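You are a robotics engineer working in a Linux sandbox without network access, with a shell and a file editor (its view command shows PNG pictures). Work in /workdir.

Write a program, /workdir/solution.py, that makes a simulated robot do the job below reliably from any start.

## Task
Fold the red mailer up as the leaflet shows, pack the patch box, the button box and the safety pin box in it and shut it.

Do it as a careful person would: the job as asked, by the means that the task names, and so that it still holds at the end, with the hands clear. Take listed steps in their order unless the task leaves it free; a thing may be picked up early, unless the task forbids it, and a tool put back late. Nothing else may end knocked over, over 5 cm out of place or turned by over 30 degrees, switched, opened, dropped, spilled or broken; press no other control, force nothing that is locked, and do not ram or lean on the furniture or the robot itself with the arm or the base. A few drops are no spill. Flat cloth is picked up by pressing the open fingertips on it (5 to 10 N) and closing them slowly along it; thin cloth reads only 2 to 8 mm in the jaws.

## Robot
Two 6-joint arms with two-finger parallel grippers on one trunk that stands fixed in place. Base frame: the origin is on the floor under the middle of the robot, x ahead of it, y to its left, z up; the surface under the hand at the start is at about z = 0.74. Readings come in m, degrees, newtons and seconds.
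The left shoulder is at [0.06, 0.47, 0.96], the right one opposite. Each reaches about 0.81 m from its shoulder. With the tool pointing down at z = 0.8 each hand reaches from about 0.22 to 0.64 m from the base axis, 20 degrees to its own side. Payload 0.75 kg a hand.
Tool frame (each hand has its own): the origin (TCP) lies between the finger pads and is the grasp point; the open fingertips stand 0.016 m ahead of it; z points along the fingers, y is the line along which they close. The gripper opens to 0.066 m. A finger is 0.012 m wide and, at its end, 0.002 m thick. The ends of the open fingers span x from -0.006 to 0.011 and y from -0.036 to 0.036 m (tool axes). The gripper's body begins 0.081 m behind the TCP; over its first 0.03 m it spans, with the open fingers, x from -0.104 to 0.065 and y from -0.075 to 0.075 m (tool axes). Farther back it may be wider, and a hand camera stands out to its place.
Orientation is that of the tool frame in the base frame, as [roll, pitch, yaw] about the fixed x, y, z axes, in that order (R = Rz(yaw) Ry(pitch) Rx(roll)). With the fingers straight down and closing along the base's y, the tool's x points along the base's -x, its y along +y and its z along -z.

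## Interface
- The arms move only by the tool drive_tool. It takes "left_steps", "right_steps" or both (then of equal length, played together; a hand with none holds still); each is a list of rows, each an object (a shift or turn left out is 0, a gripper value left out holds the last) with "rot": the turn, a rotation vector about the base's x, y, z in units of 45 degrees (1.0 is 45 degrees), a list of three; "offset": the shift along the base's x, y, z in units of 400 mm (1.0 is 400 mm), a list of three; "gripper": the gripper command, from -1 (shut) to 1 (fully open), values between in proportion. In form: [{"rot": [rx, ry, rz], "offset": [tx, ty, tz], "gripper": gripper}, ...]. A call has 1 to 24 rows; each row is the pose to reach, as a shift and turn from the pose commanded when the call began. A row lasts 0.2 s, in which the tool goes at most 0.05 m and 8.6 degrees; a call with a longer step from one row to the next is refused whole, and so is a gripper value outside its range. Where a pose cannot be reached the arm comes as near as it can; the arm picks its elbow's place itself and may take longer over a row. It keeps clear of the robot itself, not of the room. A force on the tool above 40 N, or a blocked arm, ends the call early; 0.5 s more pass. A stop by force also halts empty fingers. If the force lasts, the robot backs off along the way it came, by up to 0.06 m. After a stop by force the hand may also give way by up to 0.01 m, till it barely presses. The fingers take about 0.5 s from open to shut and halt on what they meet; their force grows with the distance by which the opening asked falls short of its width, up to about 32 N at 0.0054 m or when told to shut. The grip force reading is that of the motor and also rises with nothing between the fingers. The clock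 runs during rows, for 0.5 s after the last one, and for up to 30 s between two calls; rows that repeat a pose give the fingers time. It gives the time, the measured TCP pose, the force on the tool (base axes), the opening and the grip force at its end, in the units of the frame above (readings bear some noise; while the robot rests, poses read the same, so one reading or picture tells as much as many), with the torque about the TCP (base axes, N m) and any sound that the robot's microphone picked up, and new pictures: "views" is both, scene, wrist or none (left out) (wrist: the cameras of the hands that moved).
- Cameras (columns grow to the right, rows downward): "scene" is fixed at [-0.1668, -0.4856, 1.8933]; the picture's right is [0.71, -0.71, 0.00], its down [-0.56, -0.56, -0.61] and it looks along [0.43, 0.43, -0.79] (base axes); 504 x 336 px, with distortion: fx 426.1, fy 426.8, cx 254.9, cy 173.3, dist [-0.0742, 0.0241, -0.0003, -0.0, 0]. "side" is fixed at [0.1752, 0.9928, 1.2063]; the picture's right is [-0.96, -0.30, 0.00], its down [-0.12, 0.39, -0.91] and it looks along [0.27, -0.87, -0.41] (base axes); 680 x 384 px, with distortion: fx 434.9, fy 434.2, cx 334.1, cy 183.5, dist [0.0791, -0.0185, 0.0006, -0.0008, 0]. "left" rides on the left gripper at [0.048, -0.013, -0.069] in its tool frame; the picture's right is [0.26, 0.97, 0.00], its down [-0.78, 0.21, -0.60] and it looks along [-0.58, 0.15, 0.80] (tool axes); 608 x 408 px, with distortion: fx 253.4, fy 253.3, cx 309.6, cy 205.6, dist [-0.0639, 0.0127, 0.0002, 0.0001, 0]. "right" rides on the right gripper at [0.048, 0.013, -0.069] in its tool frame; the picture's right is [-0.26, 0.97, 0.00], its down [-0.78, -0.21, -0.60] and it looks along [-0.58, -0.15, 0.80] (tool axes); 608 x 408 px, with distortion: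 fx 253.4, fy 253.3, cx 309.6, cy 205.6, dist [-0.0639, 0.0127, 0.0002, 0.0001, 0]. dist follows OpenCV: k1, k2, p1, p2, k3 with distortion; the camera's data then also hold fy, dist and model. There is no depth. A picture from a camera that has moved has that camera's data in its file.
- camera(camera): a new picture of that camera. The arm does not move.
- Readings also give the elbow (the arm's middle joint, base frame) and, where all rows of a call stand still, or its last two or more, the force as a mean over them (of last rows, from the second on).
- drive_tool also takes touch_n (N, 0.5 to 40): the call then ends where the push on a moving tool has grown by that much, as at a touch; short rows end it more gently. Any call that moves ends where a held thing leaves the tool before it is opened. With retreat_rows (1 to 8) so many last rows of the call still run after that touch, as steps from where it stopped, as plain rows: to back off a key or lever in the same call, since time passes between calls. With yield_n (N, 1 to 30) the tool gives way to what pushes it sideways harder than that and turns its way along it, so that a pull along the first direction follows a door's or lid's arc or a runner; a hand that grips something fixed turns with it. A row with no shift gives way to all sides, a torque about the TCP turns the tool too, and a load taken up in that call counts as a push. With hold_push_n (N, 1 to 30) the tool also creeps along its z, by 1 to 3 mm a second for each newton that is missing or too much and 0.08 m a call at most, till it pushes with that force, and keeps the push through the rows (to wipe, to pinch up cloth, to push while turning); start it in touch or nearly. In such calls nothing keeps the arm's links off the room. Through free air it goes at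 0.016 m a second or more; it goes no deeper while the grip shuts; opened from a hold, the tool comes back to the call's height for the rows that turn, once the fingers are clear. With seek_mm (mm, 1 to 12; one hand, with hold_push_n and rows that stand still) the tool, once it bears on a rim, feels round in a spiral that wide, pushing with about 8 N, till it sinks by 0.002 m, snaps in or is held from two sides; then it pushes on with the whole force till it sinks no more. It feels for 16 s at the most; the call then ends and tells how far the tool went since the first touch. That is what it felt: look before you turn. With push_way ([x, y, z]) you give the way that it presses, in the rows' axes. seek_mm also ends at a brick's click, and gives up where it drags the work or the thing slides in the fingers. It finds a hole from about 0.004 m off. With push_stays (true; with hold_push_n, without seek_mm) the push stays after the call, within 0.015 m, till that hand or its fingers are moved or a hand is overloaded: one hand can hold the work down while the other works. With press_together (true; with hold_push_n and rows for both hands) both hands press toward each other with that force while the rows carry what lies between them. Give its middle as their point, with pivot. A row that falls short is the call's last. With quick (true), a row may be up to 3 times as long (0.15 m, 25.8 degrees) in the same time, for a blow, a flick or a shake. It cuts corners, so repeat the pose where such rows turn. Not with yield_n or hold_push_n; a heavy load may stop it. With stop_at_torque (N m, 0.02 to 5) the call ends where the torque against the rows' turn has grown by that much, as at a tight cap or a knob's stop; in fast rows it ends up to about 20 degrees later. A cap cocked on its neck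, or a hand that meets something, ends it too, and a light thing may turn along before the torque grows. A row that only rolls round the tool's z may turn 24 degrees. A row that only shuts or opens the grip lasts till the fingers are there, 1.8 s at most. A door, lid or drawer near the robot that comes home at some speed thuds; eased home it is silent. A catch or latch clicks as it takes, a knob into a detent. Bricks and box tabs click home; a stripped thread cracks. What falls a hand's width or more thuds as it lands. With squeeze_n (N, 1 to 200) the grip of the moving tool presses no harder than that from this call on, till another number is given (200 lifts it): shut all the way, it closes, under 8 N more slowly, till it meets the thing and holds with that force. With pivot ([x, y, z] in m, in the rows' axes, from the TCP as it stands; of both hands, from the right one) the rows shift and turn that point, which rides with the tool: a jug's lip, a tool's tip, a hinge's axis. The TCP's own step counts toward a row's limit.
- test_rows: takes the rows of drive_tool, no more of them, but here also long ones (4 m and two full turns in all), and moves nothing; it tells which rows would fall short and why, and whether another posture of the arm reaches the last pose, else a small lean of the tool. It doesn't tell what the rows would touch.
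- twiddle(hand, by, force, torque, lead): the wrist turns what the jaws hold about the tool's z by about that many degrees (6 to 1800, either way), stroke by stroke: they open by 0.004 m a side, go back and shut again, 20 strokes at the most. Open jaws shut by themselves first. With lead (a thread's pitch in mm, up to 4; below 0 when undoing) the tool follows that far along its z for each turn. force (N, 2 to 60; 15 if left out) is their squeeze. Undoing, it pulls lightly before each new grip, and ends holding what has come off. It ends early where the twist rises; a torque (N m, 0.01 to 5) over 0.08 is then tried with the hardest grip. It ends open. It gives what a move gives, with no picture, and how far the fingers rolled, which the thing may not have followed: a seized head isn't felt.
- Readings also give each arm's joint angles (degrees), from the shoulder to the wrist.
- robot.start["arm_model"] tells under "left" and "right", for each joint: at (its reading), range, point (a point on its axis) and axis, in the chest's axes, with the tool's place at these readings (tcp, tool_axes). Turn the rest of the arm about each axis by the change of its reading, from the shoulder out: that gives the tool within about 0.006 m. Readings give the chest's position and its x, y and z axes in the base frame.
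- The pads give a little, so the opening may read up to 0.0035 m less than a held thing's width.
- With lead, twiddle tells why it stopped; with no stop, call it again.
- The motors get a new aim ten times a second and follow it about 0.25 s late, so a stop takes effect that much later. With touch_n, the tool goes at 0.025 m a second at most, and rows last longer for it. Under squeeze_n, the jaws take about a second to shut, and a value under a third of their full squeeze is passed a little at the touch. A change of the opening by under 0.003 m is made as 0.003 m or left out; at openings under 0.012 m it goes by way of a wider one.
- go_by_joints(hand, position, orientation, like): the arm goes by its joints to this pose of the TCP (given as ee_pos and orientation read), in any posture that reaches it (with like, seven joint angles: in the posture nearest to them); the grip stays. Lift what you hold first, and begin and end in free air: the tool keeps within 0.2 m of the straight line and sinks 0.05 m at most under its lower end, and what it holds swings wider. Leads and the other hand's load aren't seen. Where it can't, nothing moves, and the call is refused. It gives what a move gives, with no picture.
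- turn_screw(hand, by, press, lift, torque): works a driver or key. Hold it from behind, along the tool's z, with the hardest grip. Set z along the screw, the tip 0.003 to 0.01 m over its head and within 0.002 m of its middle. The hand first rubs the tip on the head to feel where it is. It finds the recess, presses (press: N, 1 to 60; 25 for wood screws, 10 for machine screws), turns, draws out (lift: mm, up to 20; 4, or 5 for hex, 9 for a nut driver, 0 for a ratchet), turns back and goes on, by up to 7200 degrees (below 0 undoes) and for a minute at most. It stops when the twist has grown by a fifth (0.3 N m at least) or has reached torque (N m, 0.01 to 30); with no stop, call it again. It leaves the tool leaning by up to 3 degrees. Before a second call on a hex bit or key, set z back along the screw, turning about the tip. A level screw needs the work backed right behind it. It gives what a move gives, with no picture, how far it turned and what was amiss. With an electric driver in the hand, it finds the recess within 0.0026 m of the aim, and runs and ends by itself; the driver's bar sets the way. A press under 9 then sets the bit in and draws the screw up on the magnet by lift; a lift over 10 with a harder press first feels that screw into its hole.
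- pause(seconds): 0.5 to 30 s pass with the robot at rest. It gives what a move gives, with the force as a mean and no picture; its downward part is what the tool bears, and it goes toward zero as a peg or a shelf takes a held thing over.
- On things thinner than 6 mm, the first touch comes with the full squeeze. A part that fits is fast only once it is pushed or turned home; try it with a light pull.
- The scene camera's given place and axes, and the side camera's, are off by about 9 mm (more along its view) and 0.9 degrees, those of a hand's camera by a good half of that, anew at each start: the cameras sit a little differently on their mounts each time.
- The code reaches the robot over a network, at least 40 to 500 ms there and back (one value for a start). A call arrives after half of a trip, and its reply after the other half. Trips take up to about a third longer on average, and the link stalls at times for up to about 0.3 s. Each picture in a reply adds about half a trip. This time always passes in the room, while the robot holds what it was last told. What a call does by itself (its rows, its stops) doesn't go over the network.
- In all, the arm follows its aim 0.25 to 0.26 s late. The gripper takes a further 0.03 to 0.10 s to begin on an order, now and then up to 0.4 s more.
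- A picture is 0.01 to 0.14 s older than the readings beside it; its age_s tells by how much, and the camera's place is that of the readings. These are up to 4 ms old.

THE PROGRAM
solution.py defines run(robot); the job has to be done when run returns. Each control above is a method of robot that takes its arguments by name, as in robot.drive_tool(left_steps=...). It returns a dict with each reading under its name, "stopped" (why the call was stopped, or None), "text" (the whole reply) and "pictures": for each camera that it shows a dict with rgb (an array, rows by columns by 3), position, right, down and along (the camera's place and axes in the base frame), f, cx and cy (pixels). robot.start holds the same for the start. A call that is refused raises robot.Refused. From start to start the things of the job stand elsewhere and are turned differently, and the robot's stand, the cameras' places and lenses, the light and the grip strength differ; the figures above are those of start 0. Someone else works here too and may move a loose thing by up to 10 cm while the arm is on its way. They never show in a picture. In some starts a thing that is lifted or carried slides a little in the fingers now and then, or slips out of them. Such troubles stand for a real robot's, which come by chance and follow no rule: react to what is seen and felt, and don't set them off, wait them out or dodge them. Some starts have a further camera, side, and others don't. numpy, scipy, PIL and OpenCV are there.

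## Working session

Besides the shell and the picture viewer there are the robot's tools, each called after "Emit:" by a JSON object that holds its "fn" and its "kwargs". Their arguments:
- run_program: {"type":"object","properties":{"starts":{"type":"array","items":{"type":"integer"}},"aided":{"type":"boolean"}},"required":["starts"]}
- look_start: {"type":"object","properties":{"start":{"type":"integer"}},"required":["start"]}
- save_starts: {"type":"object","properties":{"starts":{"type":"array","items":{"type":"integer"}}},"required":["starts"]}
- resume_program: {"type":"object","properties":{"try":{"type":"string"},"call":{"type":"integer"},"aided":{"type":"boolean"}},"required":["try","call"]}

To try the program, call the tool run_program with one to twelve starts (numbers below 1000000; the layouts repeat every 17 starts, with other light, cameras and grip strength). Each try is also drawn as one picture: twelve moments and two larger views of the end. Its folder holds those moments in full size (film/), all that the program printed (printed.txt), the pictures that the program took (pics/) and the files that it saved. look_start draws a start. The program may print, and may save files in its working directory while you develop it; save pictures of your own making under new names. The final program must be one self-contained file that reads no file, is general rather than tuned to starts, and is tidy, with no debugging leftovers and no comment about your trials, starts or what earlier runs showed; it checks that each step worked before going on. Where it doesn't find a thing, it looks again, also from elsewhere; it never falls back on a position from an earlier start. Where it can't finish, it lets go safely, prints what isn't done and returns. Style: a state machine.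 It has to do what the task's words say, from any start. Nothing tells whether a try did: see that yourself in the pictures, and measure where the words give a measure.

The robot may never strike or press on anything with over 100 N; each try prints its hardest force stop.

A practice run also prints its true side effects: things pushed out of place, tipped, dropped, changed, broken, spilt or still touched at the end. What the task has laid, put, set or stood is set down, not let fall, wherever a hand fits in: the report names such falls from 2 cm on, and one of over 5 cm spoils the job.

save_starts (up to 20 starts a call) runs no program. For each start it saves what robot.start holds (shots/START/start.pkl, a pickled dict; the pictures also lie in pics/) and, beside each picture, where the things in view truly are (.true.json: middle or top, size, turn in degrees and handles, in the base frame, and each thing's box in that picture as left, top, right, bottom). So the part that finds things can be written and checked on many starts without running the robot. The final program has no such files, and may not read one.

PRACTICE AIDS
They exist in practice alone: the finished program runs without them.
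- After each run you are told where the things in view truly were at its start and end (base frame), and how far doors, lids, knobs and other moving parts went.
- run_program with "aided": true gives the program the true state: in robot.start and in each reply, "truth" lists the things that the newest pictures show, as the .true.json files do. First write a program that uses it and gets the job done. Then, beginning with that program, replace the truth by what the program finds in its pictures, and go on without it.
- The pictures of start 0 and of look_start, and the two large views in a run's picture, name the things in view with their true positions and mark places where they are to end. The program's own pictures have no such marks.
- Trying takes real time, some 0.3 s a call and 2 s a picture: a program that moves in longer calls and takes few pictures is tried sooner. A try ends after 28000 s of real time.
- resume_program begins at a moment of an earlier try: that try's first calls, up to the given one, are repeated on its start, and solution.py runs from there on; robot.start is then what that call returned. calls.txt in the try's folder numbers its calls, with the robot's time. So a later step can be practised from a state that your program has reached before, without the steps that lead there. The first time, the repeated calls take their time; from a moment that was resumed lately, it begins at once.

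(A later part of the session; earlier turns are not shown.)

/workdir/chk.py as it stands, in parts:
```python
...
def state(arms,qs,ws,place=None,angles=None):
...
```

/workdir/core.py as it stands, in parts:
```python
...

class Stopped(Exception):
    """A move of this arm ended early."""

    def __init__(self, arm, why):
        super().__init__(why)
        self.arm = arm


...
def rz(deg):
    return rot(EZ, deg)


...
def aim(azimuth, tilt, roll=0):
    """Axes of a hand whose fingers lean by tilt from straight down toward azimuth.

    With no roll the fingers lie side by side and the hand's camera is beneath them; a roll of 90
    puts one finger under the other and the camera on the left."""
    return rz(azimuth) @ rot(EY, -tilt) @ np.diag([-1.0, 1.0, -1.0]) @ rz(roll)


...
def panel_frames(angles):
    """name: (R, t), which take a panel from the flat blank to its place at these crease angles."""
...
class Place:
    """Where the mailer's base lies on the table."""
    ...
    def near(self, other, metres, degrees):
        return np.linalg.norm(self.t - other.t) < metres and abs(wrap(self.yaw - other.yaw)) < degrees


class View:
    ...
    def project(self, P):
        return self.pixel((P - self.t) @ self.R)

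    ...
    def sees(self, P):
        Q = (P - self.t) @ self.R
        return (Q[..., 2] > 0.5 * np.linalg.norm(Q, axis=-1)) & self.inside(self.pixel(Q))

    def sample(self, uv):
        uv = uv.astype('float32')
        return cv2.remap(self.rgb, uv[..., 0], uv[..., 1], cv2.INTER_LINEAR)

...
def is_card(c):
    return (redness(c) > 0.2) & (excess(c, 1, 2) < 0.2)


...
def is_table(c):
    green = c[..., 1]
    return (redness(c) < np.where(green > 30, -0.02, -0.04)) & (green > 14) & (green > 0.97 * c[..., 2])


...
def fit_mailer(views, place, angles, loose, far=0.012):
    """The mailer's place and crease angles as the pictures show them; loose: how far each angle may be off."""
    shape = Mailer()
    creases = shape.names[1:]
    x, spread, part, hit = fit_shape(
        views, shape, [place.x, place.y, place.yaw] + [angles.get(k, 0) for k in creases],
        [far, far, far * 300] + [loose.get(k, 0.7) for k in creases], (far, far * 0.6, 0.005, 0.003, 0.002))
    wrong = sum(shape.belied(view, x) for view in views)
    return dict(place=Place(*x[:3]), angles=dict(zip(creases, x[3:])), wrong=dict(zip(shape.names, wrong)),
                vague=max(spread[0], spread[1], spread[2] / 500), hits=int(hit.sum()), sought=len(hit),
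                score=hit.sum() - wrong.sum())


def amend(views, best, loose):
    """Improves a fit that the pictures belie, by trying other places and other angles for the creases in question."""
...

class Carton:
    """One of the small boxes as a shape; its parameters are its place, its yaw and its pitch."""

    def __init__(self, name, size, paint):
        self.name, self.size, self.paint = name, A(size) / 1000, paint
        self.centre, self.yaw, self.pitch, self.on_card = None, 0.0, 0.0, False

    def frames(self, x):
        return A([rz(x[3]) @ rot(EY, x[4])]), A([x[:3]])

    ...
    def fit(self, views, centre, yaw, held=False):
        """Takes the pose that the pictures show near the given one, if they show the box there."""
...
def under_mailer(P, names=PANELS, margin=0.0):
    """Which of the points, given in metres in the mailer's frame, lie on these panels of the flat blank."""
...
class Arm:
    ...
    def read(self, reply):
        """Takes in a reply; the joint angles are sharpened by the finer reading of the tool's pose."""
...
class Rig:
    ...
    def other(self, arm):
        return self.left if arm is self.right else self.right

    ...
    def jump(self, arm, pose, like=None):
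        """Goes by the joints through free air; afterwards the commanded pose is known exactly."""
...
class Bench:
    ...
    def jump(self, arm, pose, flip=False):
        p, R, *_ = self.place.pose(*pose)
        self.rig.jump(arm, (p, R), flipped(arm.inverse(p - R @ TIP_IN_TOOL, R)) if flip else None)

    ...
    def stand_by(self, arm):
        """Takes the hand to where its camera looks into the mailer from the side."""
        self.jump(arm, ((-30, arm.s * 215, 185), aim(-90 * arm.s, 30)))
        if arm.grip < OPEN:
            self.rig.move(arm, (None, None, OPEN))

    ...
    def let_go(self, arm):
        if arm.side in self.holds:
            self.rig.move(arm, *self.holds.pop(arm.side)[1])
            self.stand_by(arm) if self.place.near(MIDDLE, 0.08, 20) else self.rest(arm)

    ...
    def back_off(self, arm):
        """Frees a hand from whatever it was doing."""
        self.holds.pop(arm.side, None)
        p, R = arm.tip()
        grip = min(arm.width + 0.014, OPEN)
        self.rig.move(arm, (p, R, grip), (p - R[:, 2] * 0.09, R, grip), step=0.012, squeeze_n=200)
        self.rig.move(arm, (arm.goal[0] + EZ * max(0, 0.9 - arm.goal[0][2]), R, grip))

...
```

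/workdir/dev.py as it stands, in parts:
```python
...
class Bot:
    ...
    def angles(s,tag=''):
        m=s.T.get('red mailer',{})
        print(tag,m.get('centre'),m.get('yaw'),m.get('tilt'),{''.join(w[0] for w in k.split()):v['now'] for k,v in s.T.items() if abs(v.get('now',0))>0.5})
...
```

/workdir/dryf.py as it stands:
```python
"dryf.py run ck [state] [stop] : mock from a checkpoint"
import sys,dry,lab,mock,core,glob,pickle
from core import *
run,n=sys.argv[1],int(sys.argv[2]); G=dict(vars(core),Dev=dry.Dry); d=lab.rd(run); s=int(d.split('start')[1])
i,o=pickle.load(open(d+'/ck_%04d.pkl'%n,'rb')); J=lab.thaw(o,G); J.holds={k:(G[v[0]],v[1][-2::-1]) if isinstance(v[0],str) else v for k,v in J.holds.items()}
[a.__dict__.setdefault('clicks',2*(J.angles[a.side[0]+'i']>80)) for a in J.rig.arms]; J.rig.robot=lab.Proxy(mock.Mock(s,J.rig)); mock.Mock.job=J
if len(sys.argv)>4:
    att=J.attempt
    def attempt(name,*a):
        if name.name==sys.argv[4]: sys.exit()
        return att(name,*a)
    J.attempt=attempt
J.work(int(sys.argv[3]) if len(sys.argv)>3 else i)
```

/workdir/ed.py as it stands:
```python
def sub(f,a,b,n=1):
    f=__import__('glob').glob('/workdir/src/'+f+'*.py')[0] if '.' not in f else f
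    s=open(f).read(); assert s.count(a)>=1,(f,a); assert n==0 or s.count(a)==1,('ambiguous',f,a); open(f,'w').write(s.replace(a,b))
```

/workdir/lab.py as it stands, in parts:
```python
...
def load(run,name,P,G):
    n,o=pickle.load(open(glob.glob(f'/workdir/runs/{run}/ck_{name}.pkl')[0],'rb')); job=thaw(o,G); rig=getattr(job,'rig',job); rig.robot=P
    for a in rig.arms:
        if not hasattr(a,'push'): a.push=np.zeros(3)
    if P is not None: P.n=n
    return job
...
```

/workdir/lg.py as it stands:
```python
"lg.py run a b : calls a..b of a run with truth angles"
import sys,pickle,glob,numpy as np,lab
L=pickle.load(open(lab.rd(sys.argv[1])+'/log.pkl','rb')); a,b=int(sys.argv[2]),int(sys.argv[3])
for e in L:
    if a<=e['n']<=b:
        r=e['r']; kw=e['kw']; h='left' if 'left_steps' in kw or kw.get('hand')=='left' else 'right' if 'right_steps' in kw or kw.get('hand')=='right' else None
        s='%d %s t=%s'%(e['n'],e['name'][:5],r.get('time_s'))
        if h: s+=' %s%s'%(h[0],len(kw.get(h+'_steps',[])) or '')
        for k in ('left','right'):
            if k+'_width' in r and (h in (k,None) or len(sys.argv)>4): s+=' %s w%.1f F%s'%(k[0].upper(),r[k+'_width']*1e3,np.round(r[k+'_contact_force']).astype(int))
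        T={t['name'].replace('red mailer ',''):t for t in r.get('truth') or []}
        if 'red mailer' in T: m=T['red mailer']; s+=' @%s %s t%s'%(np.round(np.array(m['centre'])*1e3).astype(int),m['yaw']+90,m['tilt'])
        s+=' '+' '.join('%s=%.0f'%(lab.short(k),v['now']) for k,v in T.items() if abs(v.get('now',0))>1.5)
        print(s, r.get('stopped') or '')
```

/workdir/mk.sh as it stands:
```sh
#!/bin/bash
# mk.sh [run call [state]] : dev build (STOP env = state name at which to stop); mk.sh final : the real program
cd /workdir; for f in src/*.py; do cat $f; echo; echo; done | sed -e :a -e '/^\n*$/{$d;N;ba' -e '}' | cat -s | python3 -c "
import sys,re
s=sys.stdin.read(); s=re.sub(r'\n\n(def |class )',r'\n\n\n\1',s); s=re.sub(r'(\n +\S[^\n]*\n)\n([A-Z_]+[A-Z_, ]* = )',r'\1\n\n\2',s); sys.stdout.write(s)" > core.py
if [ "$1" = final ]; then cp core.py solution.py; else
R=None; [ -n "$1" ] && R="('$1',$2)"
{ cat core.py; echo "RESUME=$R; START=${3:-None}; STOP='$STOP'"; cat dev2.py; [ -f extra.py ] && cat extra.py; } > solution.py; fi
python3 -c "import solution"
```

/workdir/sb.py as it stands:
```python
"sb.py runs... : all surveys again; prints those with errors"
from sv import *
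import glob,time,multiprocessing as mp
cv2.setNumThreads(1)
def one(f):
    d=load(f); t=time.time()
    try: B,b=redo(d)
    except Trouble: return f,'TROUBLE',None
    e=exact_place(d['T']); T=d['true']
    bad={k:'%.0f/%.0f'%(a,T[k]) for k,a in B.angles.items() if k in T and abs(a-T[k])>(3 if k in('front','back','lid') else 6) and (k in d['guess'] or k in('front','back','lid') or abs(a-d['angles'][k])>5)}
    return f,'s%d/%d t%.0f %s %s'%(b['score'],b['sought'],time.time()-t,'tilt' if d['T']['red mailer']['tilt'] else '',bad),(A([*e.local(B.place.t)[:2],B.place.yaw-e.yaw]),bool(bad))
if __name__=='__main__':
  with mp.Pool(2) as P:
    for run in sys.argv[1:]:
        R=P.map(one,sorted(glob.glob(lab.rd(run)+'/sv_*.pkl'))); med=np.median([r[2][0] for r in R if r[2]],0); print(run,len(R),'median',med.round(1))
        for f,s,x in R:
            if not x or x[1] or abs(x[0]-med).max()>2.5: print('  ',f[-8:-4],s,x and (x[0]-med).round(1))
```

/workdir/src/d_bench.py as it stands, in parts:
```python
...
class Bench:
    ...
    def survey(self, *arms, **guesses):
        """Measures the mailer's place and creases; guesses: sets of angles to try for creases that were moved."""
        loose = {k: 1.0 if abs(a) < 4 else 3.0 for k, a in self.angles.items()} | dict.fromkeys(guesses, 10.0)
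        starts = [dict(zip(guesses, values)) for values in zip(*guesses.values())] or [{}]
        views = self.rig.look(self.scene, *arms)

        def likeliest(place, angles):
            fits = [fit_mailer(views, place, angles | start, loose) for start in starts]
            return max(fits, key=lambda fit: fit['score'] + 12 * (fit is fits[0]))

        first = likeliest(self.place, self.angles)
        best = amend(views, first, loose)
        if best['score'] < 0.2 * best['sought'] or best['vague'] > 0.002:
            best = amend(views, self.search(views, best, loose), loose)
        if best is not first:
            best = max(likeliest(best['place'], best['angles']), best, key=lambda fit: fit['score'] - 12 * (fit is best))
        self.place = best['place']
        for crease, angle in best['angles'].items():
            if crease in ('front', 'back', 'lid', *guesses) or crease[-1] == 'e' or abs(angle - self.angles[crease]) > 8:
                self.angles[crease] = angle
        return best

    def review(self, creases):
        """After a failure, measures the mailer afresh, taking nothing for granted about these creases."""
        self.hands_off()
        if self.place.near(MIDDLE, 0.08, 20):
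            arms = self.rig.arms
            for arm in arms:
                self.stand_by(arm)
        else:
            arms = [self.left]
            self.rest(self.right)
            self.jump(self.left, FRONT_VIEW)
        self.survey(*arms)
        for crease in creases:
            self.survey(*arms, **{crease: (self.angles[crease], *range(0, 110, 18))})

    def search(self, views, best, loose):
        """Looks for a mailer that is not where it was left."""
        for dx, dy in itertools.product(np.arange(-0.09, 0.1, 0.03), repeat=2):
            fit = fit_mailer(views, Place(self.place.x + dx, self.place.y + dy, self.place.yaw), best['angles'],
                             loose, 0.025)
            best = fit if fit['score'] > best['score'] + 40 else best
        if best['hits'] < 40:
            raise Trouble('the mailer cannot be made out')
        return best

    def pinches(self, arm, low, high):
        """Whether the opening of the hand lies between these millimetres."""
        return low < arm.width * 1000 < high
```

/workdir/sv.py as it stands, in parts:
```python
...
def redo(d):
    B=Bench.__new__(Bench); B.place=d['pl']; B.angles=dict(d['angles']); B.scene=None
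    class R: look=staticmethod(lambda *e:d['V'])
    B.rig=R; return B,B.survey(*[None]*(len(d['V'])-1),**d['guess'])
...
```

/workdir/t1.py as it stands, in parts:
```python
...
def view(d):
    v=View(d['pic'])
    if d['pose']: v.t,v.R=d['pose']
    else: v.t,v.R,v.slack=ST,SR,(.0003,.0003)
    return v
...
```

View /workdir/v/a.png

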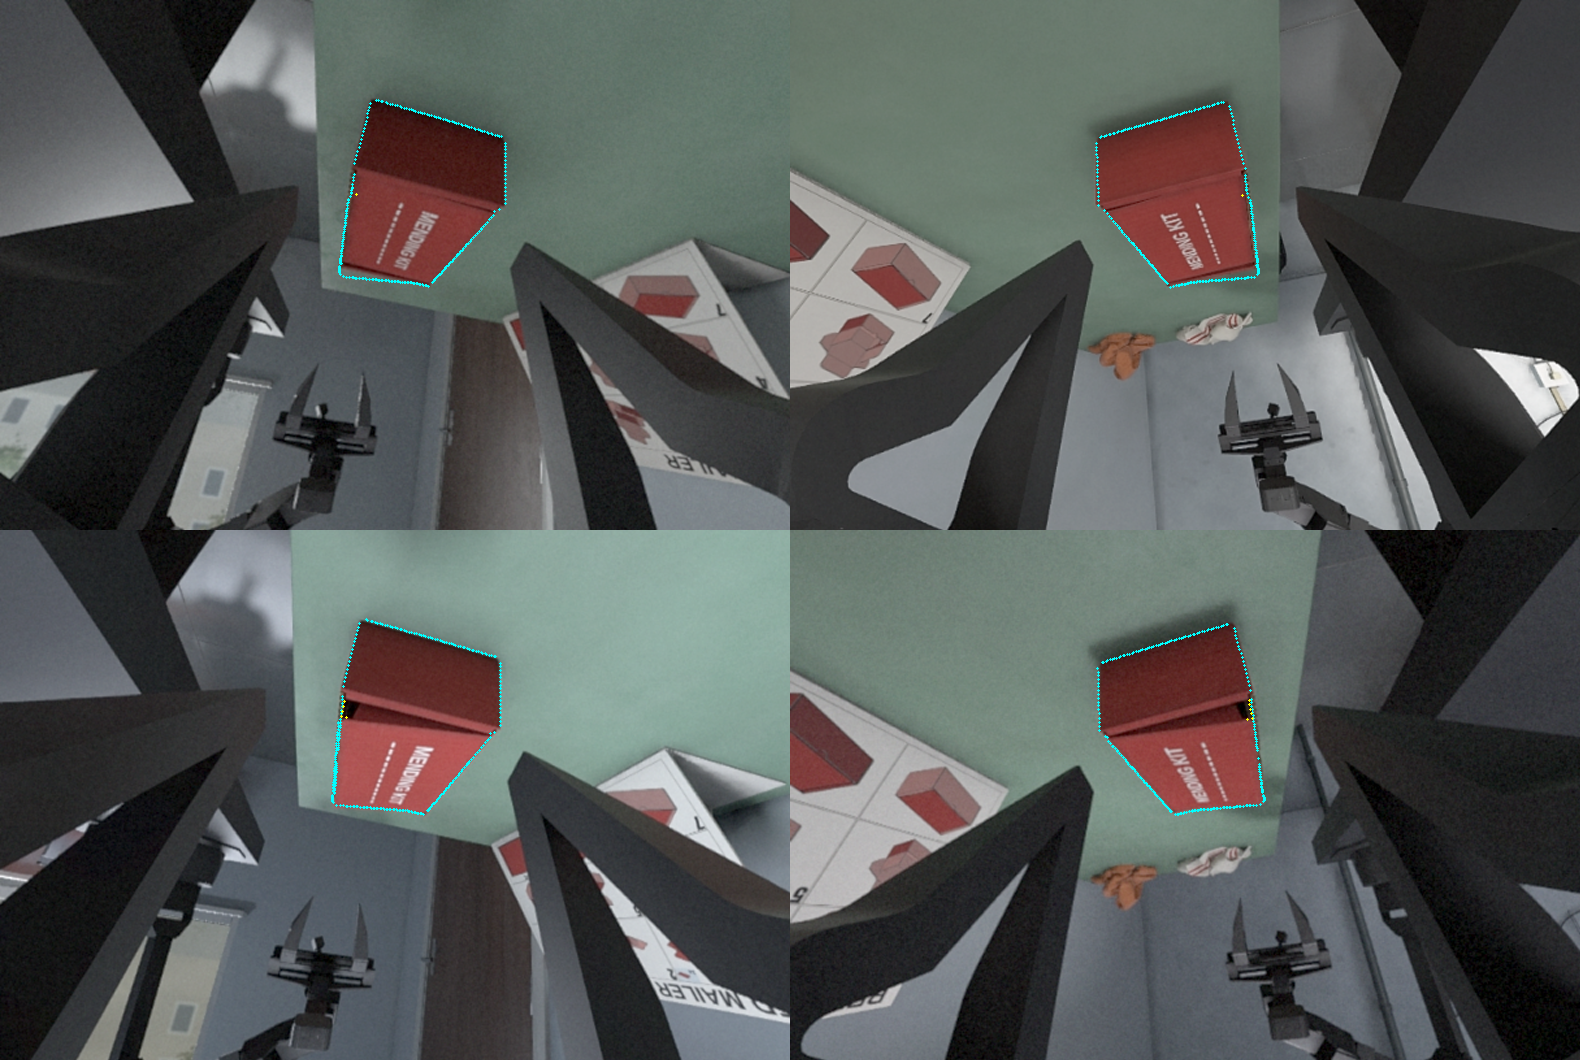

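```bash
cd /workdir; export OMP_NUM_THREADS=1 OPENBLAS_NUM_THREADS=1; f(){ sed 's/ [rl][a-z]*[eoti]=[-0-9]*//g; s/ t=[0-9.]*//' | cut -c1-130; }; python3 lg.py 69.7 750 790 | grep -v camer | f; echo; python3 lg.py 69.6 760 775 | grep -v camer| f; grep -B3 -A8 "FAILED stow" runs/069_start6/out.txt runs/069_start30/out.txt -h | cut -c1-200; grep -h -B5 -A8 "FAILED lean" runs/069_start14/out.txt | cut -c1-160; grep unsettled runs/069*/out.txt
```

```text
750 drive r6 R w66.0 F[ 2  2 17] @[380   6 741] 3.0 t0 rw=93 front=89 lid=-3 back=91 lw=92 tf=57 
751 drive l15 L w65.7 F[-4  4 -2] @[380   6 741] 3.0 t0 tf=57 rw=93 front=89 lid=-3 back=91 lw=92 
752 drive l21 L w48.6 F[ 3 -4  3] @[380   6 741] 3.0 t0 rw=93 tf=101 lid=32 lw=92 front=89 
753 drive l21 L w65.7 F[-4 10 16] @[380   6 741] 3.0 t0 rw=93 tf=98 lid=81 front=89 lw=92 
754 pause L w65.7 F[-4 11 16] R w66.0 F[ 3  2 16] @[380   6 741] 3.0 t0 rw=94 tf=97 lid=82 front=89 lw=92 
755 drive l5 L w66.0 F[ 1  0 -3] @[380   6 741] 3.0 t0 rw=93 tf=97 lid=81 front=89 lw=92 
756 drive l6 L w66.0 F[ 0  0 -2] @[380   6 741] 3.0 t0 rw=93 lid=81 tf=97 front=89 back=90 
757 go_by l L w66.0 F[ 3 -1 -1] @[380   6 741] 3.0 t0 rw=93 lid=81 tf=97 front=89 back=90 
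758 drive r10 R w66.0 F[ 3  2 -3] @[380   6 741] 3.0 t0 rw=93 lid=81 tf=97 front=89 back=90 
759 go_by r R w66.0 F[ 0 -1 -2] @[380   6 741] 3.0 t0 lw=92 rw=93 
760 pause L w66.0 F[ 2 -1  0] R w66.0 F[ 1  0 -2] @[380   6 741] 3.0 t0 lw=92 rw=93 
764 go_by l L w66.0 F[ 0 -1 -2] @[380   6 741] 3.0 t0 lw=92 rw=93 
765 go_by r R w66.0 F[0 1 1] @[380   6 741] 3.0 t0 lw=92 rw=93 
766 pause L w66.0 F[ 0  1 -1] R w66.0 F[0 1 2] @[380   6 741] 3.0 t0 lw=92 rw=93 
770 pause L w66.0 F[ 1 -1 -2] R w66.0 F[0 0 1] @[380   6 741] 3.0 t0 rw=93 lw=92 
774 pause L w66.0 F[1 0 0] R w66.0 F[0 0 1] @[380   6 741] 3.0 t0 rw=93 lw=92 
778 pause L w66.0 F[ 1  0 -2] R w66.0 F[-1  0  1] @[380   6 741] 3.0 t0 rw=93 lw=92 
782 go_by r R w66.0 F[1 1 2] @[380   6 741] 3.0 t0 rw=93 lid=81 tf=97 front=89 back=90 
783 drive r6 R w66.0 F[-2 -2  1] @[380   6 741] 3.0 t0 rw=93 lid=81 tf=97 front=89 back=90 
784 drive r6 R w66.0 F[ 2  1 15] @[380   6 741] 3.0 t0 rw=93 lid=81 tf=97 front=89 back=90 
785 drive l17 L w66.0 F[-2  4  1] @[380   6 741] 3.0 t0 rw=93 lid=81 tf=97 front=89 lw=92 
786 drive l9 L w65.7 F[-4  4  4] @[380   6 741] 3.0 t0 rw=92 front=89 tf=88 lid=92 
787 pause L w65.4 F[-3  3  6] R w66.0 F[ 2  0 14] @[380   6 741] 3.0 t0 rw=92 front=89 tf=88 lid=92 
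788 drive l5 L w66.0 F[ 0 -1 -2] @[380   6 741] 3.0 t0 rw=92 lid=92 front=89 tf=88 
789 drive l6 L w66.0 F[ 0  1 -2] @[380   6 741] 3.0 t0 rw=92 lid=92 tf=88 front=89 back=91 
790 go_by l L w66.0 F[ 3 -2  1] @[380   6 741] 3.0 t0 rw=92 lid=92 tf=88 front=89 back=91 

760 drive r3 R w65.9 F[-2 -2  1] @[367   9 741] -1.0 t0 rw=93 lid=-3 front=90 back=91 tf=55 lw=92 
761 drive r3 R w65.9 F[ 4  1 -3] @[367   9 741] -1.0 t0 rw=93 lid=-3 front=90 back=91 tf=55 lw=92 
762 drive r6 R w65.9 F[ 0  0 18] @[367   9 741] -1.0 t0 rw=93 front=90 lid=-3 back=91 lw=92 tf=55 
763 drive l15 L w65.5 F[-6  4 -2] @[367   9 741] -1.0 t0 rw=93 tf=55 front=90 lid=-3 back=91 lw=92 
764 drive l21 L w47.7 F[ 3 -4  2] @[367   9 741] -1.0 t0 rw=93 tf=100 lid=31 lw=92 front=90 
765 drive l21 L w65.9 F[-2  6  5] @[366  10 741] -1.0 t0 rw=93 lid=91 front=89 tf=88 
766 pause L w65.5 F[-2  4  6] R w65.9 F[ 0 -1 16] @[366  10 741] -1.0 t0 rw=93 lid=91 front=89 tf=88 
767 drive l5 L w65.7 F[ 0 -1 -2] @[366  10 741] -1.0 t0 rw=93 lid=91 front=89 tf=88 lw=92 
768 drive l6 L w65.7 F[-1  0 -3] @[366  10 741] -1.0 t0 rw=93 lid=91 tf=88 front=89 back=91 
769 go_by l L w65.7 F[ 3 -2  0] @[366  10 741] -1.0 t0 rw=93 lid=91 tf=88 front=89 back=91 
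770 drive r10 R w65.9 F[ 2  2 -2] @[366  10 741] -1.0 t0 rw=93 lid=91 tf=88 front=89 back=91 
771 go_by r R w65.9 F[ 0 -1 -2] @[366  10 741] -1.0 t0 lw=92 rw=93 
772 pause L w65.7 F[ 2 -2 -1] R w65.9 F[ 1  0 -2] @[366  10 741] -1.0 t0 lw=92 rw=93 
   [620] survey (0.364 0.010 -1) err 7.0 -1.3 0.0 h431/760 v0.7 front=89/90 back=89/89 lid=-9/-10
   [631] survey (0.364 0.010 -1) err 7.0 -1.4 0.0 h430/759 v0.7 front=89/90 back=89/89 lid=-9/-10
    pat (0.377 0.060 -3) err [ 7. -0.  1.  0.]; but (0.372 -0.047 -1) err [ 6. -1.  0.  0.]; saf (0.508 -0.337 -1) err [ 7. -0. -2.  0.]
   FAILED stow the button box front=90 back=89 lid=-10 lfe=90 lbe=90 lo=90 lt=89 li=91 rfe=90 rbe=90 ro=90 rt=89 ri=90
   [641] survey (0.364 0.010 -1) err 6.6 -0.7 -0.0 h807/1048 v0.7 front=90/90 back=89/89 lid=-9/-10
[641] t=1318 #28 stow the button box
    pat (0.377 0.060 -3) err [ 7. -0.  1.  0.]; but (0.372 -0.047 -1) err [ 6. -1.  0.  0.]; saf (0.508 -0.337 -1) err [ 7. -0. -2.  0.]
[641] t=1318 #29 pack the safety pin box
   [654] width 39.1
   [661] width 39.1
   [674] survey (0.364 0.009 -1) err 6.4 -1.8 0.1 h523/880 v0.7 front=90/90 back=89/89 lid=-10/-10
    pat (0.377 0.060 -3) err [ 6. -4.  1.  2.]; but (0.372 -0.047 -1) err [6. 3. 0. 0.]; saf (0.374 0.004 -1) err [ 7. -1.  1.  0.]
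--
   [606] survey (0.373 0.008 0) err -1.4 1.4 0.0 h348/720 v1.5 front=91/89 back=88/89 lid=-7/-10 rfe=95/90
   [617] survey (0.373 0.008 0) err -1.6 1.4 0.0 h341/721 v1.5 front=91/90 back=87/89 lid=-7/-10 rfe=95/90
    pat (0.376 0.062 -0) err [-1.  4. -1.  1.]; but (0.375 -0.045 0) err [ 1.  4. -1.  0.]; saf (0.579 -0.274 90) err [ 3.  6.  1. -0.]
   FAILED stow the button box front=90 back=89 lid=-10 lfe=90 lbe=90 lo=90 lt=91 li=89 rfe=90 rbe=90 ro=90 rt=90 ri=90
   [627] survey (0.373 0.008 0) err 0.7 2.9 0.3 h707/1021 v0.7 front=90/90 back=88/89 lid=-8/-10 rfe=95/90
[627] t=1095 #28 stow the button box
    pat (0.376 0.062 -0) err [-1.  4. -1.  1.]; but (0.375 -0.045 0) err [ 1.  4. -1.  0.]; saf (0.579 -0.274 90) err [ 3.  6.  1. -0.]
[627] t=1095 #29 pack the safety pin box
   [638] width 38.9
   [645] width 38.9
   [658] survey (0.374 0.008 0) err -0.8 2.1 0.3 h531/843 v0.7 front=89/90 back=88/89 lid=-8/-10 rfe=95/90
    pat (0.376 0.062 -0) err [-1.  2. -1.  1.]; but (0.375 -0.045 0) err [ 0.  8. -1. -2.]; saf (0.377 0.005 1) err [-0.  4. -0. -0.]
[335] t=655 #15 fold the right back ear
   [345] survey (0.376 0.017 1) err 1.4 -3.6 -0.9 h553/823 v1.0 front=80/80 back=73/74 lid=13/12 rbe=94/92
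[345] t=680 #16 lean the lid back
   [347] width 2.1
   [356] survey (0.373 0.017 0) err 0.3 -4.3 -2.1 h535/812 v1.0 front=80/80 back=83/83 lid=-7/-7
   FAILED lean the lid back front=80 back=83 lid=-7 lfe=90 lbe=90 rfe=90 rbe=92
   [364] survey (0.372 0.017 -1) err 1.4 -5.1 -0.9 h826/1149 v0.7 front=80/80 back=83/83 lid=-7/-7
[364] t=714 #16 lean the lid back
   [369] width 2.1
   [378] survey (0.371 0.017 -1) err 0.8 -4.5 -1.5 h524/809 v1.0 front=80/80 back=82/83 lid=-12/-12
[378] t=742 #17 right the front wall
   [387] survey (0.371 0.017 -1) err 1.8 -4.0 -1.2 h561/837 v1.0 front=90/90 back=83/83 lid=-13/-12
[387] t=758 #18 raise the right wall
   [393] survey (0.371 0.016 -1) err 1.3 -5.4 -0.9 h848/1189 v0.7 front=90/90 back=83/83 lid=-13/-12
runs/069_start10/out.txt:   [128] unsettled [ 0.  -0.   3.5]
runs/069_start12/out.txt:   [95] unsettled [-2.1 -2.5 -2.3]
runs/069_start7/out.txt:   [103] unsettled [1.3 1.3 6.4]
runs/069_start7/out.txt:   [119] unsettled [-0.4 -1.5 -2.4]
```

```bash
cd /workdir; export OMP_NUM_THREADS=1 OPENBLAS_NUM_THREADS=1; cat > jp.py <<'E'
"jp.py runs: jumps of things while both hands are far"
import sys,pickle,glob,numpy as np
for d in sorted(sum((glob.glob('runs/%s_*'%r) for r in sys.argv[1:]),[])):
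    try: L=pickle.load(open(d+'/log.pkl','rb'))
    except Exception: continue
    last={}; near={}
    for e in L:
        r=e['r']
        for k,(c,n) in last.items():
            for h in ('left','right'):
                if h+'_ee_pos' in r: p=np.array(r[h+'_ee_pos']); near[k]=min(near[k],p[2])
        for t in r.get('truth') or []:
            if t['name'] in ('red mailer','patch box','button box','safety pin box'):
                c=np.array(t['centre']); k=t['name']
                if k in last and np.linalg.norm(c-last[k][0])>.012 and near[k]>.775 and c[2]<.752 and last[k][0][2]<.752: print(d,k,last[k][1],e['n'],r.get('time_s'),((c-last[k][0])*1e3).round(),round(near[k],3))
                last[k]=c,e['n']; near[k]=min([r[h+'_ee_pos'][2] for h in('left','right') if h+'_ee_pos' in r]+[9])
E
python3 jp.py '05?' '06?' | cut -c1-110 | grep -v "red mailer.* [23][0-9][0-9] .*0\.[78]" | head -40
```

```text
runs/055_start10 button box 63 64 85.6 [-25. -51.   0.] 0.798
runs/055_start13 safety pin box 114 115 178.4 [-41. -40.   0.] 0.776
runs/055_start7 safety pin box 113 114 190.8 [-43. -38.   0.] 0.782
runs/058_start10 red mailer 483 484 861.3 [8. 9. 0.] 0.803
runs/059_start10 patch box 518 519 914.8 [ 4. 28.  0.] 0.78
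runs/059_start10 button box 559 560 972.0 [  1. -17.   0.] 0.782
runs/061_start13 safety pin box 121 122 180.4 [-34. -19.   0.] 0.775
runs/061_start16 safety pin box 118 119 171.4 [-39.  22.   0.] 0.779
runs/061_start16 red mailer 740 741 1231.2 [ 12. -12.   8.] 0.83
runs/061_start16 patch box 780 781 1299.3 [13.  0.  0.] 0.831
runs/061_start3 safety pin box 617 618 1105.7 [-19.  35.   0.] 0.777
runs/061_start3 button box 676 677 1200.9 [-12.   2.   0.] 0.83
runs/061_start7 safety pin box 121 122 199.7 [-34.  21.   0.] 0.779
runs/061_start7 safety pin box 639 640 1239.8 [-19.  35.   0.] 0.777
runs/061_start7 button box 681 682 1302.3 [ 1. 27.  0.] 0.834
runs/061_start7 safety pin box 681 682 1302.3 [ 1. 16.  0.] 0.834
runs/061_start7 red mailer 718 719 1390.3 [-30.   9.   1.] 0.829
runs/061_start7 patch box 718 719 1390.3 [-48.   7.   0.] 0.829
runs/061_start7 button box 718 719 1390.3 [-24.  12.   0.] 0.829
runs/061_start7 safety pin box 718 719 1390.3 [-35.   8.   0.] 0.829
runs/061_start7 button box 721 722 1397.0 [-12.  -6.   0.] 0.829
runs/061_start7 patch box 749 750 1457.8 [-19.   5.   0.] 0.829
runs/061_start7 safety pin box 749 750 1457.8 [-14.   5.   0.] 0.829
runs/061_start7 red mailer 750 751 1460.2 [-15.   5.   1.] 0.828
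runs/061_start7 patch box 750 751 1460.2 [-22.   3.   0.] 0.828
runs/061_start7 button box 750 751 1460.2 [-11.   6.   0.] 0.828
runs/061_start7 safety pin box 750 751 1460.2 [-17.   4.   0.] 0.828
runs/061_start7 red mailer 752 753 1464.4 [-19.  -2.   0.] 0.829
runs/061_start7 patch box 752 753 1464.4 [-24.  -3.   0.] 0.829
runs/061_start7 safety pin box 752 753 1464.4 [-20.  -2.   0.] 0.829
runs/061_start7 red mailer 753 754 1467.4 [-14.  -4.   0.] 0.829
runs/063_start1 patch box 859 860 1513.3 [16.  3.  0.] 0.834
runs/063_start1 red mailer 896 897 1571.7 [20.  2.  0.] 0.82
runs/063_start1 patch box 896 897 1571.7 [23.  2.  0.] 0.82
runs/063_start1 button box 896 897 1571.7 [13.  2.  0.] 0.82
runs/063_start1 safety pin box 896 897 1571.7 [18.  2.  0.] 0.82
runs/063_start1 patch box 930 931 1622.3 [15. -1.  0.] 0.833
runs/063_start13 safety pin box 124 125 188.7 [-33. -21.   0.] 0.776
runs/063_start13 red mailer 693 694 1206.8 [  2. -12.   0.] 0.938
runs/063_start14 safety pin box 108 109 162.2 [14. 56.  0.] 0.809
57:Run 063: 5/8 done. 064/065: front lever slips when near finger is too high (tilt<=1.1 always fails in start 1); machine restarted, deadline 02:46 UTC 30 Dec
```

```bash
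cd /workdir; export OMP_NUM_THREADS=1 OPENBLAS_NUM_THREADS=1; python3 - <<'E'
from ed import sub
sub('b2','''                vague=max(spread[0], spread[1], spread[2] / 500), hits=int(hit.sum()), sought=len(hit),
                score=hit.sum() - wrong.sum())
''','''                sure=hit.sum() - wrong.sum() > 0.25 * len(hit) and max(*spread[:2], spread[2] / 500) < 0.002,
                vague=max(spread[0], spread[1], spread[2] / 500), hits=int(hit.sum()), sought=len(hit),
                score=hit.sum() - 2 * wrong.sum())
''')
sub('b2','''class Carton:
''','''def cover_card(views, place, angles):
    """The place within a hand's breadth of this one at which the mailer covers the most card in the pictures."""
    flat, frames = np.stack(np.meshgrid(*[np.arange(-0.24, 0.32, 0.02)] * 2, [0]), -1).reshape(-1, 3), panel_frames(angles)
    P = np.vstack([flat[under_mailer(flat, [name])] @ R.T + t for name, (R, t) in frames.items()])
    shifts = np.stack(np.meshgrid(*[np.arange(-0.12, 0.125, 0.01)] * 2, [0]), -1).reshape(-1, 1, 3)
    options = []
    for yaw in place.yaw + np.arange(-32, 33, 4):
        Q = P @ rz(yaw).T + place.t + shifts
        colours = [view.sample(view.project(Q)) * view.sees(Q)[..., None] for view in views]
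        score = sum(is_card(c).sum(1) - is_table(c).sum(1) for c in colours)
        options.append((score.max(), Place(*(place.t + shifts[score.argmax(), 0])[:2], yaw)))
    return max(options, key=lambda option: option[0])[1]


class Carton:
''')
sub('d_','''        first = likeliest(self.place, self.angles)
        best = amend(views, first, loose)
        if best['score'] < 0.2 * best['sought'] or best['vague'] > 0.002:
            best = amend(views, self.search(views, best, loose), loose)
        if best is not first:
            best = max(likeliest(best['place'], best['angles']), best, key=lambda fit: fit['score'] - 12 * (fit is best))
        self.place = best['place']
''','''        first = likeliest(self.place, self.angles)
        best = amend(views, first, loose)
        if not best['sure']:
            fits = [fit_mailer(views, cover_card(views, self.place, self.angles | start), self.angles | start, loose,
                               0.02) for start in starts]
            best = amend(views, max(fits + [best], key=lambda fit: fit['score']), loose)
        if best is not first:
            again = likeliest(best['place'], best['angles'])
            best = again if again['score'] > best['score'] - 12 else best
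        if not best['sure']:
            raise Unseen('the mailer cannot be made out')
        self.place = best['place']
''')
import re
s=open('src/d_bench.py').read()
a=s.index('    def search(self'); b=s.index('    def pinches')
s=s[:a]+s[b:]
open('src/d_bench.py','w').write(s)
sub('d_','''        self.survey(*arms)
        for crease in creases:
            self.survey(*arms, **{crease: (self.angles[crease], *range(0, 110, 18))})
''','''        for guess in [{crease: (self.angles[crease], *range(0, 110, 18))} for crease in creases] or [{}]:
            self.survey(*arms, **guess)
''')
sub('a_','''class Stopped(Exception):''','''class Unseen(Trouble):
    """The pictures do not show the mailer well enough to go on from here."""


class Stopped(Exception):''')
E
./mk.sh; time python3 - <<'E'
from sv import *
for n in (286,297,302,311):
    d=load(lab.rd('69.15')+'/sv_%04d.pkl'%n)
    if n>286: d['pl']=Place(.438,.172,30); d['angles']=load(lab.rd('69.15')+'/sv_0286.pkl')['angles']; d['guess']=dict(front=(87,*range(0,110,18)))
    try: B,b=redo(d); print(n,b['hits'],b['sought'],b['score'],B.place.x,B.place.y,B.place.yaw,{k:round(v) for k,v in B.angles.items() if abs(v)>3})
    except Unseen as e: print(n,e)
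E
```

```text
286 391 575 371.0 0.49437809815878897 0.18145592488408172 14.7036260822644 {'front': 42, 'back': 78, 'lid': 15, 'lbe': -4, 'rfe': 3, 'rbe': -5}
297 433 595 383.0 0.49549366896378455 0.18156834646535638 14.712435714612901 {'front': 43, 'back': 79, 'lid': 14, 'lfe': -8, 'lbe': -3, 'rbe': -4}
302 341 490 317.0 0.4953784022326001 0.18165131589663686 14.729439986222523 {'front': 42, 'back': 79, 'lid': 14, 'lfe': -9, 'lbe': -4, 'rbe': -5}
311 479 623 431.0 0.4957369229711686 0.18101145629322055 14.777634280593626 {'front': 43, 'back': 79, 'lid': 14, 'lbe': -4, 'rbe': -4}
real	1m59.891s
user	1m43.486s
sys	0m12.903s
```

```bash
cd /workdir; export OMP_NUM_THREADS=1 OPENBLAS_NUM_THREADS=1; python3 - <<'E'
from ed import sub
sub('g_','''            self.back_off(stop.arm)
            return False
''','''            self.back_off(stop.arm)
        except Unseen:
            if state.creases is None:
                raise
        return False
''')
sub('d_','''    def stand_by(self, arm):
        """Takes the hand to where its camera looks into the mailer from the side."""
        self.jump(arm, ((-30, arm.s * 215, 185), aim(-90 * arm.s, 30)))
''','''    def stand_by(self, arm, x=-30):
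        """Takes the hand to where its camera looks into the mailer from the side."""
        self.jump(arm, ((x, arm.s * 215, 185), aim(-90 * arm.s, 30)))
''')
sub('e_','''        self.stand_by(arm)
        self.let_go(other)
        self.survey(arm, other, lid=(90, 80, 65, 55, 35), tuck=(90, 95, 110, 55, 65))
        return now['lid'] > 86''','''        self.stand_by(arm, 80)
        self.let_go(other)
        self.stand_by(other, 80)
        self.survey(arm, other, lid=(91, 82, 65, 55, 35), tuck=(88, 96, 110, 55, 65))
        return now['lid'] > 87''')
E
./mk.sh; ls runs/069_start4/ck_* | tail -2; python3 dryf.py 69.4 $(ls runs/069_start4/ck_* | tail -1 | sed 's/.*ck_//; s/.pkl//') | tail; (timeout 3000 python3 sb.py 69.3 69.6 69.10 69.14 69.16 69.30 69.7 69.4 > v/sb.txt 2>&1 &) ; sleep 570; cat v/sb.txt
```

```text
runs/069_start4/ck_0727.pkl
runs/069_start4/ck_0749.pkl
shut the lid
69.3 46 median [-3.3 -1.2 -0.4]
   0230 s281/539 t1  {'back': '85/0', 'lid': '3/10'} [-0.9  2.5  0.4]
   0234 s258/391 t0  {'lid': '3/10'} [0.9 1.3 0. ]
   0259 s381/572 t1  {'lid': '3/10'} [ 2.9  1.  -1.7]
   0298 s503/870 t3  {'lid': '7/11'} [-0.2 -0.1  0.1]
   0378 s579/1067 t3  {'tuck': '13/0'} [-0.4 -0.9 -0. ]
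   0701 s849/972 t2  {'lid': '86/91', 'tuck': '110/88'} [-0.3 -0.4 -0. ]
   0707 s918/1035 t0  {'lid': '86/91'} [-0.1  0.   0. ]
   0715 s830/916 t3  {'tuck': '110/88'} [-0.2  0.   0.1]
   0734 s900/1044 t2  {'lid': '86/92', 'tuck': '95/88'} [-0.2 -0.3 -0. ]
   0740 s888/1045 t0  {'lid': '86/92'} [-0.  -1.5  0. ]
   0744 s911/1040 t3  {'lid': '86/92'} [-0.1 -0.1  0. ]
   0748 s910/1040 t2  {'lid': '86/92', 'tuck': '95/88'} [-0.1  0.   0. ]
   0752 s850/972 t0  {'lid': '86/92'} [ 0.  -0.2  0. ]
69.6 48 median [ 6.6 -1.   0. ]
   0229 s358/451 t0  {} [-0.8 -3.1 -0. ]
   0253 s364/623 t1  {'lid': '12/9'} [-1.7 -2.3 -0.2]
   0257 s332/501 t0  {} [-2.  -2.5 -0.2]
   0281 s595/825 t1  {} [-0.4 -2.9 -0.5]
   0781 s865/907 t0  {'lid': '86/91'} [0.4 0.1 0. ]
   0785 s902/1010 t3  {'lid': '86/91'} [1.2 1.  0. ]
   0789 s829/904 t2  {'lid': '86/91', 'tuck': '95/88'} [0.6 1.  0. ]
69.10 41 median [ 1.4  1.6 -0.5]
   0724 s790/931 t1  {'lid': '86/92'} [0.4 0.2 0.2]
   0730 s884/1087 t0  {'lid': '86/92'} [0.4 1.1 0.2]
   0734 s777/918 t2  {'lid': '107/92'} [0.7 0.2 0.2]
   0738 s780/922 t2  {'lid': '107/92'} [0.7 0.2 0.2]
   0742 s785/918 t0  {'lid': '107/92'} [0.7 0.2 0.2]
69.14 58 median [ 1.4 -5.6 -0.8]
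   0138 s537/641 t0  {} [2.6 0.2 0.2]
   0793 s894/934 t1  {'lid': '85/91', 'tuck': '95/88'} [-0.  -0.2  0. ]
   0799 s923/994 t0  {'lid': '85/91'} [0.9 0.  0. ]
   0803 s896/941 t2  {'lid': '107/91'} [ 0.6 -0.2  0. ]
   0807 s879/936 t2  {'lid': '107/91', 'tuck': '95/88'} [ 0.7 -0.1  0.1]
   0811 s887/935 t0  {'lid': '107/91'} [ 0.6 -0.2  0. ]
   0826 s909/995 t1  {'lid': '85/92', 'tuck': '95/88'} [ 0.9 -0.2  0.1]
   0832 s860/929 t0  {'lid': '85/92'} [ 0.8 -0.2  0. ]
   0836 s923/1008 t3  {'lid': '85/92'} [ 0.9 -0.   0. ]
   0840 s882/943 t2  {'lid': '85/92'} [ 0.6 -0.4 -0. ]
   0844 s893/957 t0  {'lid': '85/92'} [ 0.9 -0.2  0. ]
   0860 s858/927 t1  {'lid': '85/92', 'tuck': '95/88'} [ 0.7 -0.3 -0. ]
   0866 s923/999 t0  {'lid': '85/92'} [1.2 0.1 0.1]
   0870 s884/939 t2  {'lid': '107/92'} [ 0.6 -0.2  0. ]
   0874 s876/935 t3  {'lid': '107/92', 'tuck': '95/88'} [ 0.6 -0.3  0. ]
   0878 s869/936 t0  {'lid': '107/92'} [ 0.6 -0.3  0.1]
   0893 s871/937 t2  {'lid': '85/92', 'tuck': '95/88'} [ 0.5 -0.2 -0. ]
69.16 38 median [-3.2 -0.3 -0.1]
   0311 s390/754 t1  {'front': '85/80'} [-0.1  0.3  0.1]
   0701 s536/785 t1  {'lid': '-8/-11'} [-0.1  0.7  0.2]
   0704 s535/786 t0  {'lid': '-7/-11'} [-0.2  0.9  0.3]
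   0756 s883/1036 t1  {'lid': '86/92', 'tuck': '95/88'} [-0.4 -0.3 -0. ]
69.30 48 median [0.2 3.4 0.3]
   0247 s395/593 t1  {'lid': '13/10'} [0.2 0.6 0.1]
   0271 s469/657 t1  {} [ 2.8  0.2 -1.8]
   0296 s304/654 t2  {'front': '83/80'} [-1.3  1.   0. ]
   0757 s714/1000 t2  {'lid': '86/91', 'tuck': '95/88'} [ 0.4 -0.5  0.1]
   0763 s636/902 t0  {'lid': '85/91'} [ 0.2 -1.8  0.1]
   0767 s705/972 t2  {'lid': '85/91'} [ 0.3 -2.2  0. ]
   0771 s658/899 t2  {'lid': '85/91', 'tuck': '95/88'} [ 0.2 -1.1  0.1]
   0775 s733/970 t0  {'lid': '85/91'} [ 0.2 -1.6  0.1]
69.7 46 median [ 1.  -0.5 -0.2]
   0777 s905/942 t2  {'tuck': '91/97'} [ 0.2 -0.3  0.2]
69.4 42 median [-0.4  4.7  0.4]
   0152 s513/632 t0  {} [-3.   0.4  0.1]
   0306 s568/842 t1  {} [ 3.1 -0.8 -1. ]
   0694 s276/744 t5  {} [-0.4 -2.8  0. ]Traceback (most recent call last):
  File "/workdir/dryf.py", line 13, in <module>
    J.work(int(sys.argv[3]) if len(sys.argv)>3 else i)
    ~~~~~~^^^^^^^^^^^^^^^^^^^^^^^^^^^^^^^^^^^^^^^^^^^^
  File "/workdir/core.py", line 2173, in work
    if self.attempt(state):
       ~~~~~~~~~~~~^^^^^^^
  File "/workdir/dry.py", line 34, in attempt
    mock.Mock.tag=name; [setattr(a,'clicks',2) for a in self.rig.arms if 'lock the '+a.side in name]; ok=super().attempt(state)
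                                                                                                         ~~~~~~~~~~~~~~~^^^^^^^
  File "/workdir/core.py", line 2156, in attempt
    return state.step(*state.arguments)
           ~~~~~~~~~~^^^^^^^^^^^^^^^^^^
  File "/workdir/core.py", line 1724, in shut_lid
    s, now, other = arm.s, self.angles, self.other(arm)
                                        ^^^^^^^^^^
AttributeError: 'Dry' object has no attribute 'other'
```

```bash
cd /workdir; export OMP_NUM_THREADS=1 OPENBLAS_NUM_THREADS=1; python3 - <<'E'
from ed import sub
sub('d_','''        self.left, self.right, self.other = *self.rig.arms, self.rig.other
''','''        self.left, self.right = self.rig.arms
''')
sub('d_','''    def rest(self, arm):''','''    def other(self, arm):
        return self.rig.other(arm)

    def rest(self, arm):''')
E
./mk.sh; python3 dryf.py 69.4 749 | tail
```

```text
shut the lid
      ~ drive R.rail:tuck=0
      ~ drive L.rail:tuck=8
      ~ drive L.rail:tuck=0 L.rail:lw=0
      ~ drive L.rail:tuck=1
```

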